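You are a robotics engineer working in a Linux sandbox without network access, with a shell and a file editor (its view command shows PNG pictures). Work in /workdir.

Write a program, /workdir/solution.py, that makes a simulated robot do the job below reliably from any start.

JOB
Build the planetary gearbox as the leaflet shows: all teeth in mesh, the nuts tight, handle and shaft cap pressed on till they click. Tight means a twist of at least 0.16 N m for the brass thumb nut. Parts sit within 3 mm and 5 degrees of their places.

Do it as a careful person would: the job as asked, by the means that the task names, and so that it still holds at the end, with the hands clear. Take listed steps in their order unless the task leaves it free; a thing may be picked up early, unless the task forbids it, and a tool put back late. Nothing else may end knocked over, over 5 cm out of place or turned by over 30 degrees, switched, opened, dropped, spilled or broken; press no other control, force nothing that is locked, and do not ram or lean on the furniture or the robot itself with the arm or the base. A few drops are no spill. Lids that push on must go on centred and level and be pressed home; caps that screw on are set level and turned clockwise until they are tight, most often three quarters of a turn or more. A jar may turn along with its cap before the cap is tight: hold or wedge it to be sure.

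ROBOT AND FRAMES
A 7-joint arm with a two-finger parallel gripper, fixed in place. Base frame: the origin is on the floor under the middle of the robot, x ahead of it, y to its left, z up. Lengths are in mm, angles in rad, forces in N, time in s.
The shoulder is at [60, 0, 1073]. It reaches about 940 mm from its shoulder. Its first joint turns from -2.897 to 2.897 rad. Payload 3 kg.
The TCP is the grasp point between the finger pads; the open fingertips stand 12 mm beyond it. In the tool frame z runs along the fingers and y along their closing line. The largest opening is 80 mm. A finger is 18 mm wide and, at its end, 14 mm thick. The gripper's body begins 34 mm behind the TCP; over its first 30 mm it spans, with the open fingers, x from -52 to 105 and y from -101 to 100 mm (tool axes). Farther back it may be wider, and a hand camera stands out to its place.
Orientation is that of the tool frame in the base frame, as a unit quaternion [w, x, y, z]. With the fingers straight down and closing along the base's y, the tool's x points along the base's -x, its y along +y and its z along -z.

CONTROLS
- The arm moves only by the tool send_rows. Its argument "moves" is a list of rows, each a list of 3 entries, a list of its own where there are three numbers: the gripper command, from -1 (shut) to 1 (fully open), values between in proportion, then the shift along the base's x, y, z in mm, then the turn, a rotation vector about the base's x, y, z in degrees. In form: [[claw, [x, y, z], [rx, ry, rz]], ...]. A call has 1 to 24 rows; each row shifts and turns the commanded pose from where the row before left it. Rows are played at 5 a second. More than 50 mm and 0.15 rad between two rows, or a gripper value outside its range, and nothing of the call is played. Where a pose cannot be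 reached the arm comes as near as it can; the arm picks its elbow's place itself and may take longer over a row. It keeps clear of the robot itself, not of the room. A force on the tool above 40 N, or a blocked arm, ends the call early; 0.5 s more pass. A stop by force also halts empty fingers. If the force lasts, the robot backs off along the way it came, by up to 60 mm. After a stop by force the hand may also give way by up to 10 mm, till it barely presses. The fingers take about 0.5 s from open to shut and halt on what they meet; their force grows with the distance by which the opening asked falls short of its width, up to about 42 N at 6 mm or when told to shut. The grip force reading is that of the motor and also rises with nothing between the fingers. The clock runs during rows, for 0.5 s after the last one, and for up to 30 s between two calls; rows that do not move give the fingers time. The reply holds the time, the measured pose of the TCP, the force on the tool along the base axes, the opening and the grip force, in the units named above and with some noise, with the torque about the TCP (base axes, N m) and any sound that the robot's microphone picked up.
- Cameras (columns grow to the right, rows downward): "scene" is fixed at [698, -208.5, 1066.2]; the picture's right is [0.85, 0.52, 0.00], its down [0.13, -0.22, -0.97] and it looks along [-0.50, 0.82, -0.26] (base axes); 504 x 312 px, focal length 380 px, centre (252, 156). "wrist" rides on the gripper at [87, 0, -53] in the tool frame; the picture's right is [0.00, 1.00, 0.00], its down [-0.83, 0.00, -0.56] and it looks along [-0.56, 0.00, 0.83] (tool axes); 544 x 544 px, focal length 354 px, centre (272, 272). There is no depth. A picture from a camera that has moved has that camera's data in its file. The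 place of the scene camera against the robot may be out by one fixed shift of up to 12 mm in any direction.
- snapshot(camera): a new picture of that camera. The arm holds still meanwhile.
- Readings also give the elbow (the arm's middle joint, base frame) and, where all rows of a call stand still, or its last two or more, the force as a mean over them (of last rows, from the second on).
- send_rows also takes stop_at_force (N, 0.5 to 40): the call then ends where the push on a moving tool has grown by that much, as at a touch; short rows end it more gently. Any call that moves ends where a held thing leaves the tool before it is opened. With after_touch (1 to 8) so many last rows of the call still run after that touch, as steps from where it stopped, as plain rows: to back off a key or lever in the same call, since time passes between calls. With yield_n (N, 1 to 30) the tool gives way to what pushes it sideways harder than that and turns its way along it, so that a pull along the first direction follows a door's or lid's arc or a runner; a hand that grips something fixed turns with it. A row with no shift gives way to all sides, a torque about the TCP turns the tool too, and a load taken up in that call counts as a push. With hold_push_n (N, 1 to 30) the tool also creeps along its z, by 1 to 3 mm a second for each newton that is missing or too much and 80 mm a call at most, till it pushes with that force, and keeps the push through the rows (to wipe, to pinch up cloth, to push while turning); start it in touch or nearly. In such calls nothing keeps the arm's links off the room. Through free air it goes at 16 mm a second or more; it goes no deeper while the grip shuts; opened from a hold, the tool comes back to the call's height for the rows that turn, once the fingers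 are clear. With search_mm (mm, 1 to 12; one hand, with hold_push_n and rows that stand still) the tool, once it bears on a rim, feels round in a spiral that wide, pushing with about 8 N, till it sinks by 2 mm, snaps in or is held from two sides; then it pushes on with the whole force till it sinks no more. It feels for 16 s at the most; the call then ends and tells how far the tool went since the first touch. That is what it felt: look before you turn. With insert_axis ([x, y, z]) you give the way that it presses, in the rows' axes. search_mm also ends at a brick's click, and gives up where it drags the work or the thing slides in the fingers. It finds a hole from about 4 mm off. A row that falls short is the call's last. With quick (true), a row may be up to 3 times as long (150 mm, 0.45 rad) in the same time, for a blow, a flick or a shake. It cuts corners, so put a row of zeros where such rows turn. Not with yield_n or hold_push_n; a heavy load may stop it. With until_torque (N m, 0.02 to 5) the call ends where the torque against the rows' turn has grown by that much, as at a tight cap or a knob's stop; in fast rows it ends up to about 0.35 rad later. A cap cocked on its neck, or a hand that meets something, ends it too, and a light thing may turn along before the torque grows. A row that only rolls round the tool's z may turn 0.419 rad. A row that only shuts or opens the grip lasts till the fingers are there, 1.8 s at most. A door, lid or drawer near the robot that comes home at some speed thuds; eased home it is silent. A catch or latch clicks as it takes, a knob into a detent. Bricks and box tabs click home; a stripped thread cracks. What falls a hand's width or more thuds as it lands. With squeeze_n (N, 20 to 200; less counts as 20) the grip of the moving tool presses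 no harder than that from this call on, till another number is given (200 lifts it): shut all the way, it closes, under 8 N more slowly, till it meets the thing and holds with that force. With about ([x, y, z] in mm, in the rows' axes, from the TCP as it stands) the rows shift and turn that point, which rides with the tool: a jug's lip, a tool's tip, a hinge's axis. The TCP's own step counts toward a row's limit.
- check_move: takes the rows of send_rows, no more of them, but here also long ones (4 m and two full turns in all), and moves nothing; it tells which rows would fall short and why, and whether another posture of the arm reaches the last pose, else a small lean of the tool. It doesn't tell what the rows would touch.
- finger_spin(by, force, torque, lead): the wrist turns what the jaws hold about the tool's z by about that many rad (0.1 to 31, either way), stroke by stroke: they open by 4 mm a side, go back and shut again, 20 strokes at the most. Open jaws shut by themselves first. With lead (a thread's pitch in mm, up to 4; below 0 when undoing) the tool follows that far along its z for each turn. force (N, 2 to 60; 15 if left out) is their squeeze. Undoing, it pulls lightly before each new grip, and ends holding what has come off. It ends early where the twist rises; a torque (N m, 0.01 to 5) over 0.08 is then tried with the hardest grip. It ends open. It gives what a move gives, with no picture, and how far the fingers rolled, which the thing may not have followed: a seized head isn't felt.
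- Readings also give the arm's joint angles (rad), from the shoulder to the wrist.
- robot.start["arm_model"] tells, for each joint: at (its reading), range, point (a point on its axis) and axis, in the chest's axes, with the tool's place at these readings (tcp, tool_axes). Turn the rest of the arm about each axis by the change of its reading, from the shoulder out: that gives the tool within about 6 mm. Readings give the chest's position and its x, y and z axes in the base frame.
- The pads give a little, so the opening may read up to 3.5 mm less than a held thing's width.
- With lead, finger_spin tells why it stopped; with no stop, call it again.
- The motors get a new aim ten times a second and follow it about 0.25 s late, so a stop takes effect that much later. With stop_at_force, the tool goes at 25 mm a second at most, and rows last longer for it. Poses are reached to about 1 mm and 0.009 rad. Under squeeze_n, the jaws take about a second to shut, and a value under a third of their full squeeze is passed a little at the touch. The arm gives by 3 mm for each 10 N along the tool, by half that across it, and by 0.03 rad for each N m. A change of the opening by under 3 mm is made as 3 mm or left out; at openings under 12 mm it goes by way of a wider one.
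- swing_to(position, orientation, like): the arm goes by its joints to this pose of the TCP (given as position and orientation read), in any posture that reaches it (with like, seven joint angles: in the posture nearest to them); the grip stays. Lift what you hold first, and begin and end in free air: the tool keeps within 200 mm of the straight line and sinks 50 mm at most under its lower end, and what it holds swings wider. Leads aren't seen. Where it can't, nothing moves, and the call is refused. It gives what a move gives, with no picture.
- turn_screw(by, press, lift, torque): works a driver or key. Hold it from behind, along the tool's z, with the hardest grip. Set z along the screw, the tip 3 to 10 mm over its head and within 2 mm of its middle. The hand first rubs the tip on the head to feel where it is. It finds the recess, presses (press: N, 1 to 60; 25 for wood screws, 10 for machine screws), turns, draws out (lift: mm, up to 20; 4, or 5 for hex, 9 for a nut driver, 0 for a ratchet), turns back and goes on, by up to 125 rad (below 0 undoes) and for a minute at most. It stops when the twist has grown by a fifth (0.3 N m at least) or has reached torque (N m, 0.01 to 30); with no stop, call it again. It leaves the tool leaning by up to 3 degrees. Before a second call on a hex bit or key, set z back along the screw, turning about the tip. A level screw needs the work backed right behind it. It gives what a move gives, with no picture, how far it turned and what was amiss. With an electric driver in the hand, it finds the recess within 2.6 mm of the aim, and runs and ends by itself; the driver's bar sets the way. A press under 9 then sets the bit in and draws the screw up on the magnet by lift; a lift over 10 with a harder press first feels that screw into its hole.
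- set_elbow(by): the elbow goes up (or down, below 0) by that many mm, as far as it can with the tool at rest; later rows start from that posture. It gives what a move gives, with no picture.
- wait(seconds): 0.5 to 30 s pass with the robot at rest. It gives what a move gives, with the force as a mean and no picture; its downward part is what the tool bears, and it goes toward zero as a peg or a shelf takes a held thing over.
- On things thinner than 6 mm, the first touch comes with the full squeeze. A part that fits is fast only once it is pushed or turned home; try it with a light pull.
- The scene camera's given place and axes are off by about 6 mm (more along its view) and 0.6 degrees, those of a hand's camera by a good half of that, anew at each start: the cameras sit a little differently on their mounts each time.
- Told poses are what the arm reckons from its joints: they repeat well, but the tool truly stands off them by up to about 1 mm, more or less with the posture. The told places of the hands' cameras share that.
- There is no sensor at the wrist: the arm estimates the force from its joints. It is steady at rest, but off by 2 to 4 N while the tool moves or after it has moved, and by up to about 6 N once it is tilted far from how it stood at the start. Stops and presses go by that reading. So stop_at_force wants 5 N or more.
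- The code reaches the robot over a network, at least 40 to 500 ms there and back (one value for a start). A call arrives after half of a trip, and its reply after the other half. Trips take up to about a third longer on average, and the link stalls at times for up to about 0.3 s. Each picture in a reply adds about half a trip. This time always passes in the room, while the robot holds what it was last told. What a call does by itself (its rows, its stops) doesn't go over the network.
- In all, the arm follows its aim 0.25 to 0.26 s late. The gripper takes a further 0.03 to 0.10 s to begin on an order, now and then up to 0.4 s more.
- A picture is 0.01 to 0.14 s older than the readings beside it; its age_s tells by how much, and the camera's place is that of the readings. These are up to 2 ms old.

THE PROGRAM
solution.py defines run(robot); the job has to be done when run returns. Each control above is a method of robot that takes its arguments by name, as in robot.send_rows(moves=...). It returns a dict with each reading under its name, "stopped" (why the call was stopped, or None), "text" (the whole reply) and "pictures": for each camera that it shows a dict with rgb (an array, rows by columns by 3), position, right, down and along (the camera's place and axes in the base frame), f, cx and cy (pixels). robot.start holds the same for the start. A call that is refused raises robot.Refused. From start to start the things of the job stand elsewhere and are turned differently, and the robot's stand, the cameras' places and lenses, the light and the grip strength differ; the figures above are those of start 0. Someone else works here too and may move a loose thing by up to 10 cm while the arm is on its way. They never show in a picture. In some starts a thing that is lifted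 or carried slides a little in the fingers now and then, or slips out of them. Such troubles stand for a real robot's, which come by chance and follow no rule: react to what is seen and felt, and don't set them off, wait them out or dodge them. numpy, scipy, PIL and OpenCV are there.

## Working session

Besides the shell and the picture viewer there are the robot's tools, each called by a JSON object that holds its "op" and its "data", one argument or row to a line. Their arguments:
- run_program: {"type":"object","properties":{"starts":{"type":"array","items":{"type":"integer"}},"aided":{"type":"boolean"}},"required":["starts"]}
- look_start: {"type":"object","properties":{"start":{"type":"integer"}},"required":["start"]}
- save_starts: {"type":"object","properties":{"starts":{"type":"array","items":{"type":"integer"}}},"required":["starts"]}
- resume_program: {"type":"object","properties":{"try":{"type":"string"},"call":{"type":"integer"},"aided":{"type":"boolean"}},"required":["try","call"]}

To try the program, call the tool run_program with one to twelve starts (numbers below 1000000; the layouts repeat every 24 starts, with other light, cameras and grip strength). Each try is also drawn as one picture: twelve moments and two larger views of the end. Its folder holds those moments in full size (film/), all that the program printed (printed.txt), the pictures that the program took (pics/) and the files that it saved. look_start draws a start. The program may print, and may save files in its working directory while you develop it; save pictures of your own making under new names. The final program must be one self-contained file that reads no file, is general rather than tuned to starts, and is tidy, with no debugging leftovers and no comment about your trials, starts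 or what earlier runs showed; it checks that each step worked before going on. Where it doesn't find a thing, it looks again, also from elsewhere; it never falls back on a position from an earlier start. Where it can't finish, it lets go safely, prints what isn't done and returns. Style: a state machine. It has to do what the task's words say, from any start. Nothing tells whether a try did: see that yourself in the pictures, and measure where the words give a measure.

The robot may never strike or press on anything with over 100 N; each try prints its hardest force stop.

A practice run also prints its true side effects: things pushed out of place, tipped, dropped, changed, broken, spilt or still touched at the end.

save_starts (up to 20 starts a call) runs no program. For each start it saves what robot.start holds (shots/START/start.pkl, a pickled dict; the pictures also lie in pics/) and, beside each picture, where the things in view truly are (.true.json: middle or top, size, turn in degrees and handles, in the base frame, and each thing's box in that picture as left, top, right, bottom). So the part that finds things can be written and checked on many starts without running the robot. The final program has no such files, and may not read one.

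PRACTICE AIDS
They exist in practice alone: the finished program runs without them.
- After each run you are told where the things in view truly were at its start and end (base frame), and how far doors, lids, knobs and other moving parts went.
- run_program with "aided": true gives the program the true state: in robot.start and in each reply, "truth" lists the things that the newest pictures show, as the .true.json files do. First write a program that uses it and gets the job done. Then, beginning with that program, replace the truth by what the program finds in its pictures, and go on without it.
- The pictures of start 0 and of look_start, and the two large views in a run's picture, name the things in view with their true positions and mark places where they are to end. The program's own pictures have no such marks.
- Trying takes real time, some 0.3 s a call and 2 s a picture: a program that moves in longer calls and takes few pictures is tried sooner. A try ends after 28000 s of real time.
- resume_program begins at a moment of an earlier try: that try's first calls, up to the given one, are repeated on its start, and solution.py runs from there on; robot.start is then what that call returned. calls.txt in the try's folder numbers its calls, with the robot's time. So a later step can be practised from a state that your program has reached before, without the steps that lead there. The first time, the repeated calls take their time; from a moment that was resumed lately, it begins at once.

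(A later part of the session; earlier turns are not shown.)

```bash
cd /workdir && ls runs | tail -15 && python3 - <<'E'
import glob,os
from PIL import Image, ImageDraw
ds=sorted(glob.glob('runs/033_start*'))
ims=[]
for d in ds:
    if not os.path.isdir(d): continue
    ps=sorted(glob.glob(d+'/pics/*_wrist.png'), key=lambda p:int(os.path.basename(p).split('_')[0]))
    print(d,len(ps),ps[-1] if ps else None)
    if ps:
        im=Image.open(ps[-1]).convert('RGB').resize((400,400))
        ImageDraw.Draw(im).text((5,5),d.split('_')[-1],fill=(255,255,0))
        ims.append(im)
M=Image.new('RGB',(2000,800))
for i,im in enumerate(ims[:10]): M.paste(im,((i%5)*400,(i//5)*400))
M.save('/tmp/end033.png')
E
for d in runs/033_start*/; do echo $d; cat $d/printed.txt; done
```

```text
032_start17
032_start18
032_start19
032_start20
032_start21
033_start144
033_start145
033_start146
033_start148
033_start149
033_start150
033_start153
033_start154
033_start46
033_start47
runs/033_start144 137 runs/033_start144/pics/707_wrist.png
runs/033_start145 148 runs/033_start145/pics/852_wrist.png
runs/033_start146 133 runs/033_start146/pics/697_wrist.png
runs/033_start148 132 runs/033_start148/pics/718_wrist.png
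runs/033_start149 136 runs/033_start149/pics/722_wrist.png
runs/033_start150 129 runs/033_start150/pics/675_wrist.png
runs/033_start153 138 runs/033_start153/pics/774_wrist.png
runs/033_start154 134 runs/033_start154/pics/744_wrist.png
runs/033_start46 144 runs/033_start46/pics/762_wrist.png
runs/033_start47 130 runs/033_start47/pics/721_wrist.png
runs/033_start144/
All parts of the gearbox are fitted.
runs/033_start145/
All parts of the gearbox are fitted.
runs/033_start146/
All parts of the gearbox are fitted.
runs/033_start148/
All parts of the gearbox are fitted.
runs/033_start149/
All parts of the gearbox are fitted.
runs/033_start150/
All parts of the gearbox are fitted.
runs/033_start153/
All parts of the gearbox are fitted.
runs/033_start154/
All parts of the gearbox are fitted.
runs/033_start46/
All parts of the gearbox are fitted.
runs/033_start47/
All parts of the gearbox are fitted.
```

View /tmp/end033.png

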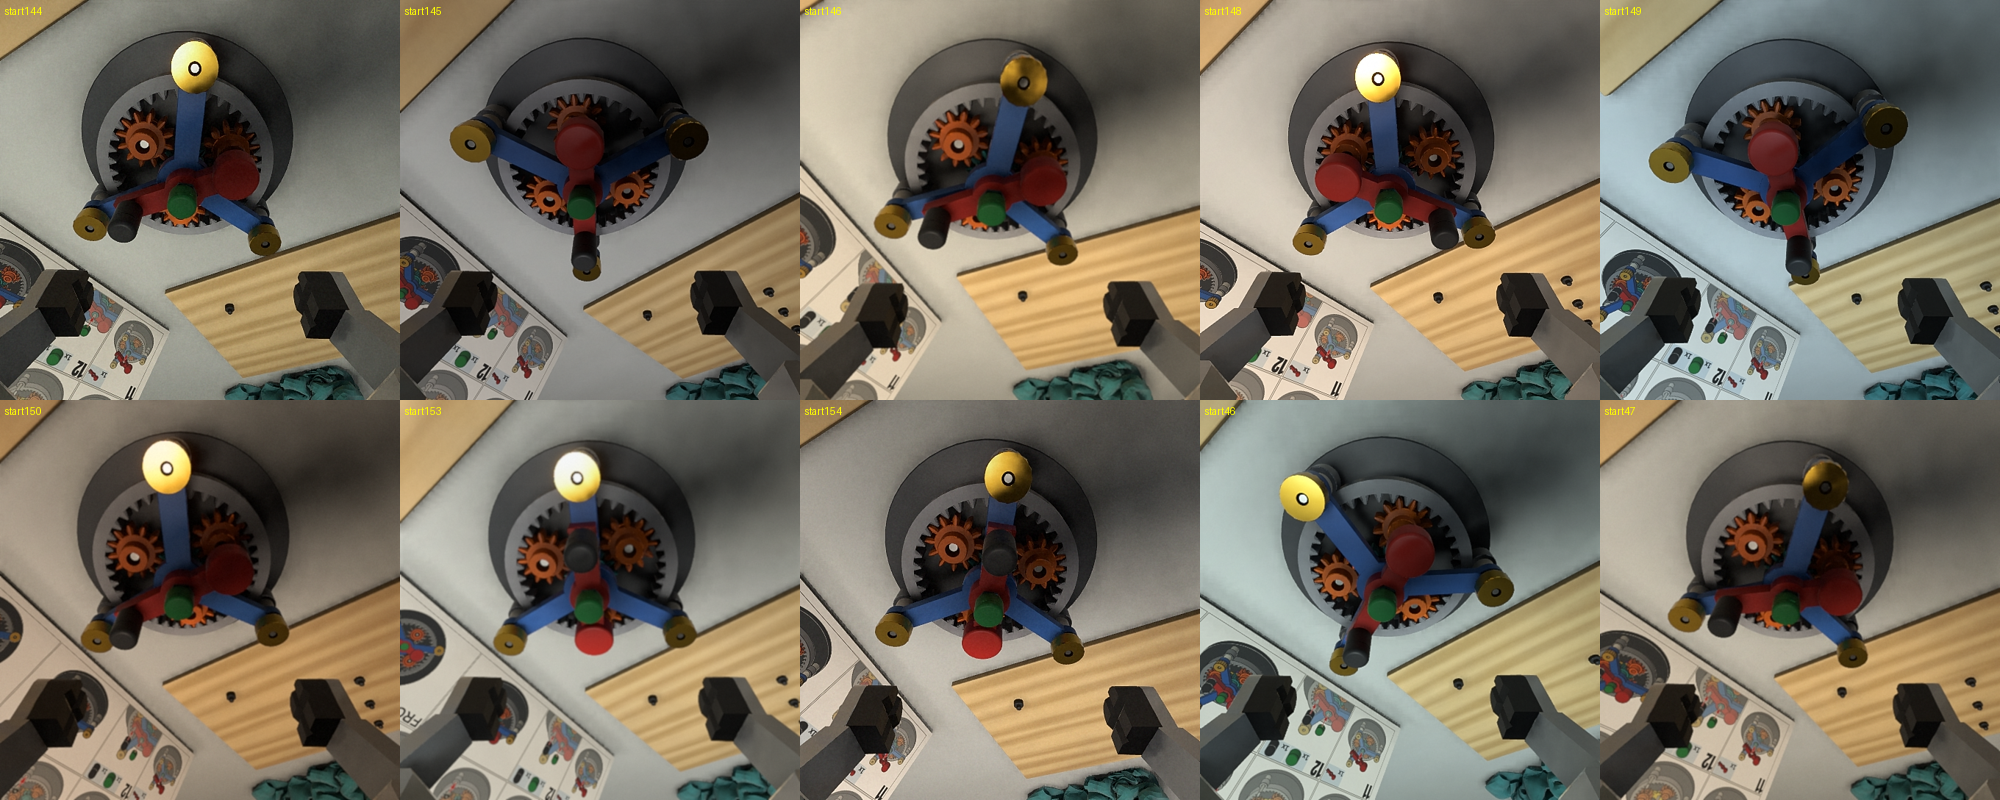

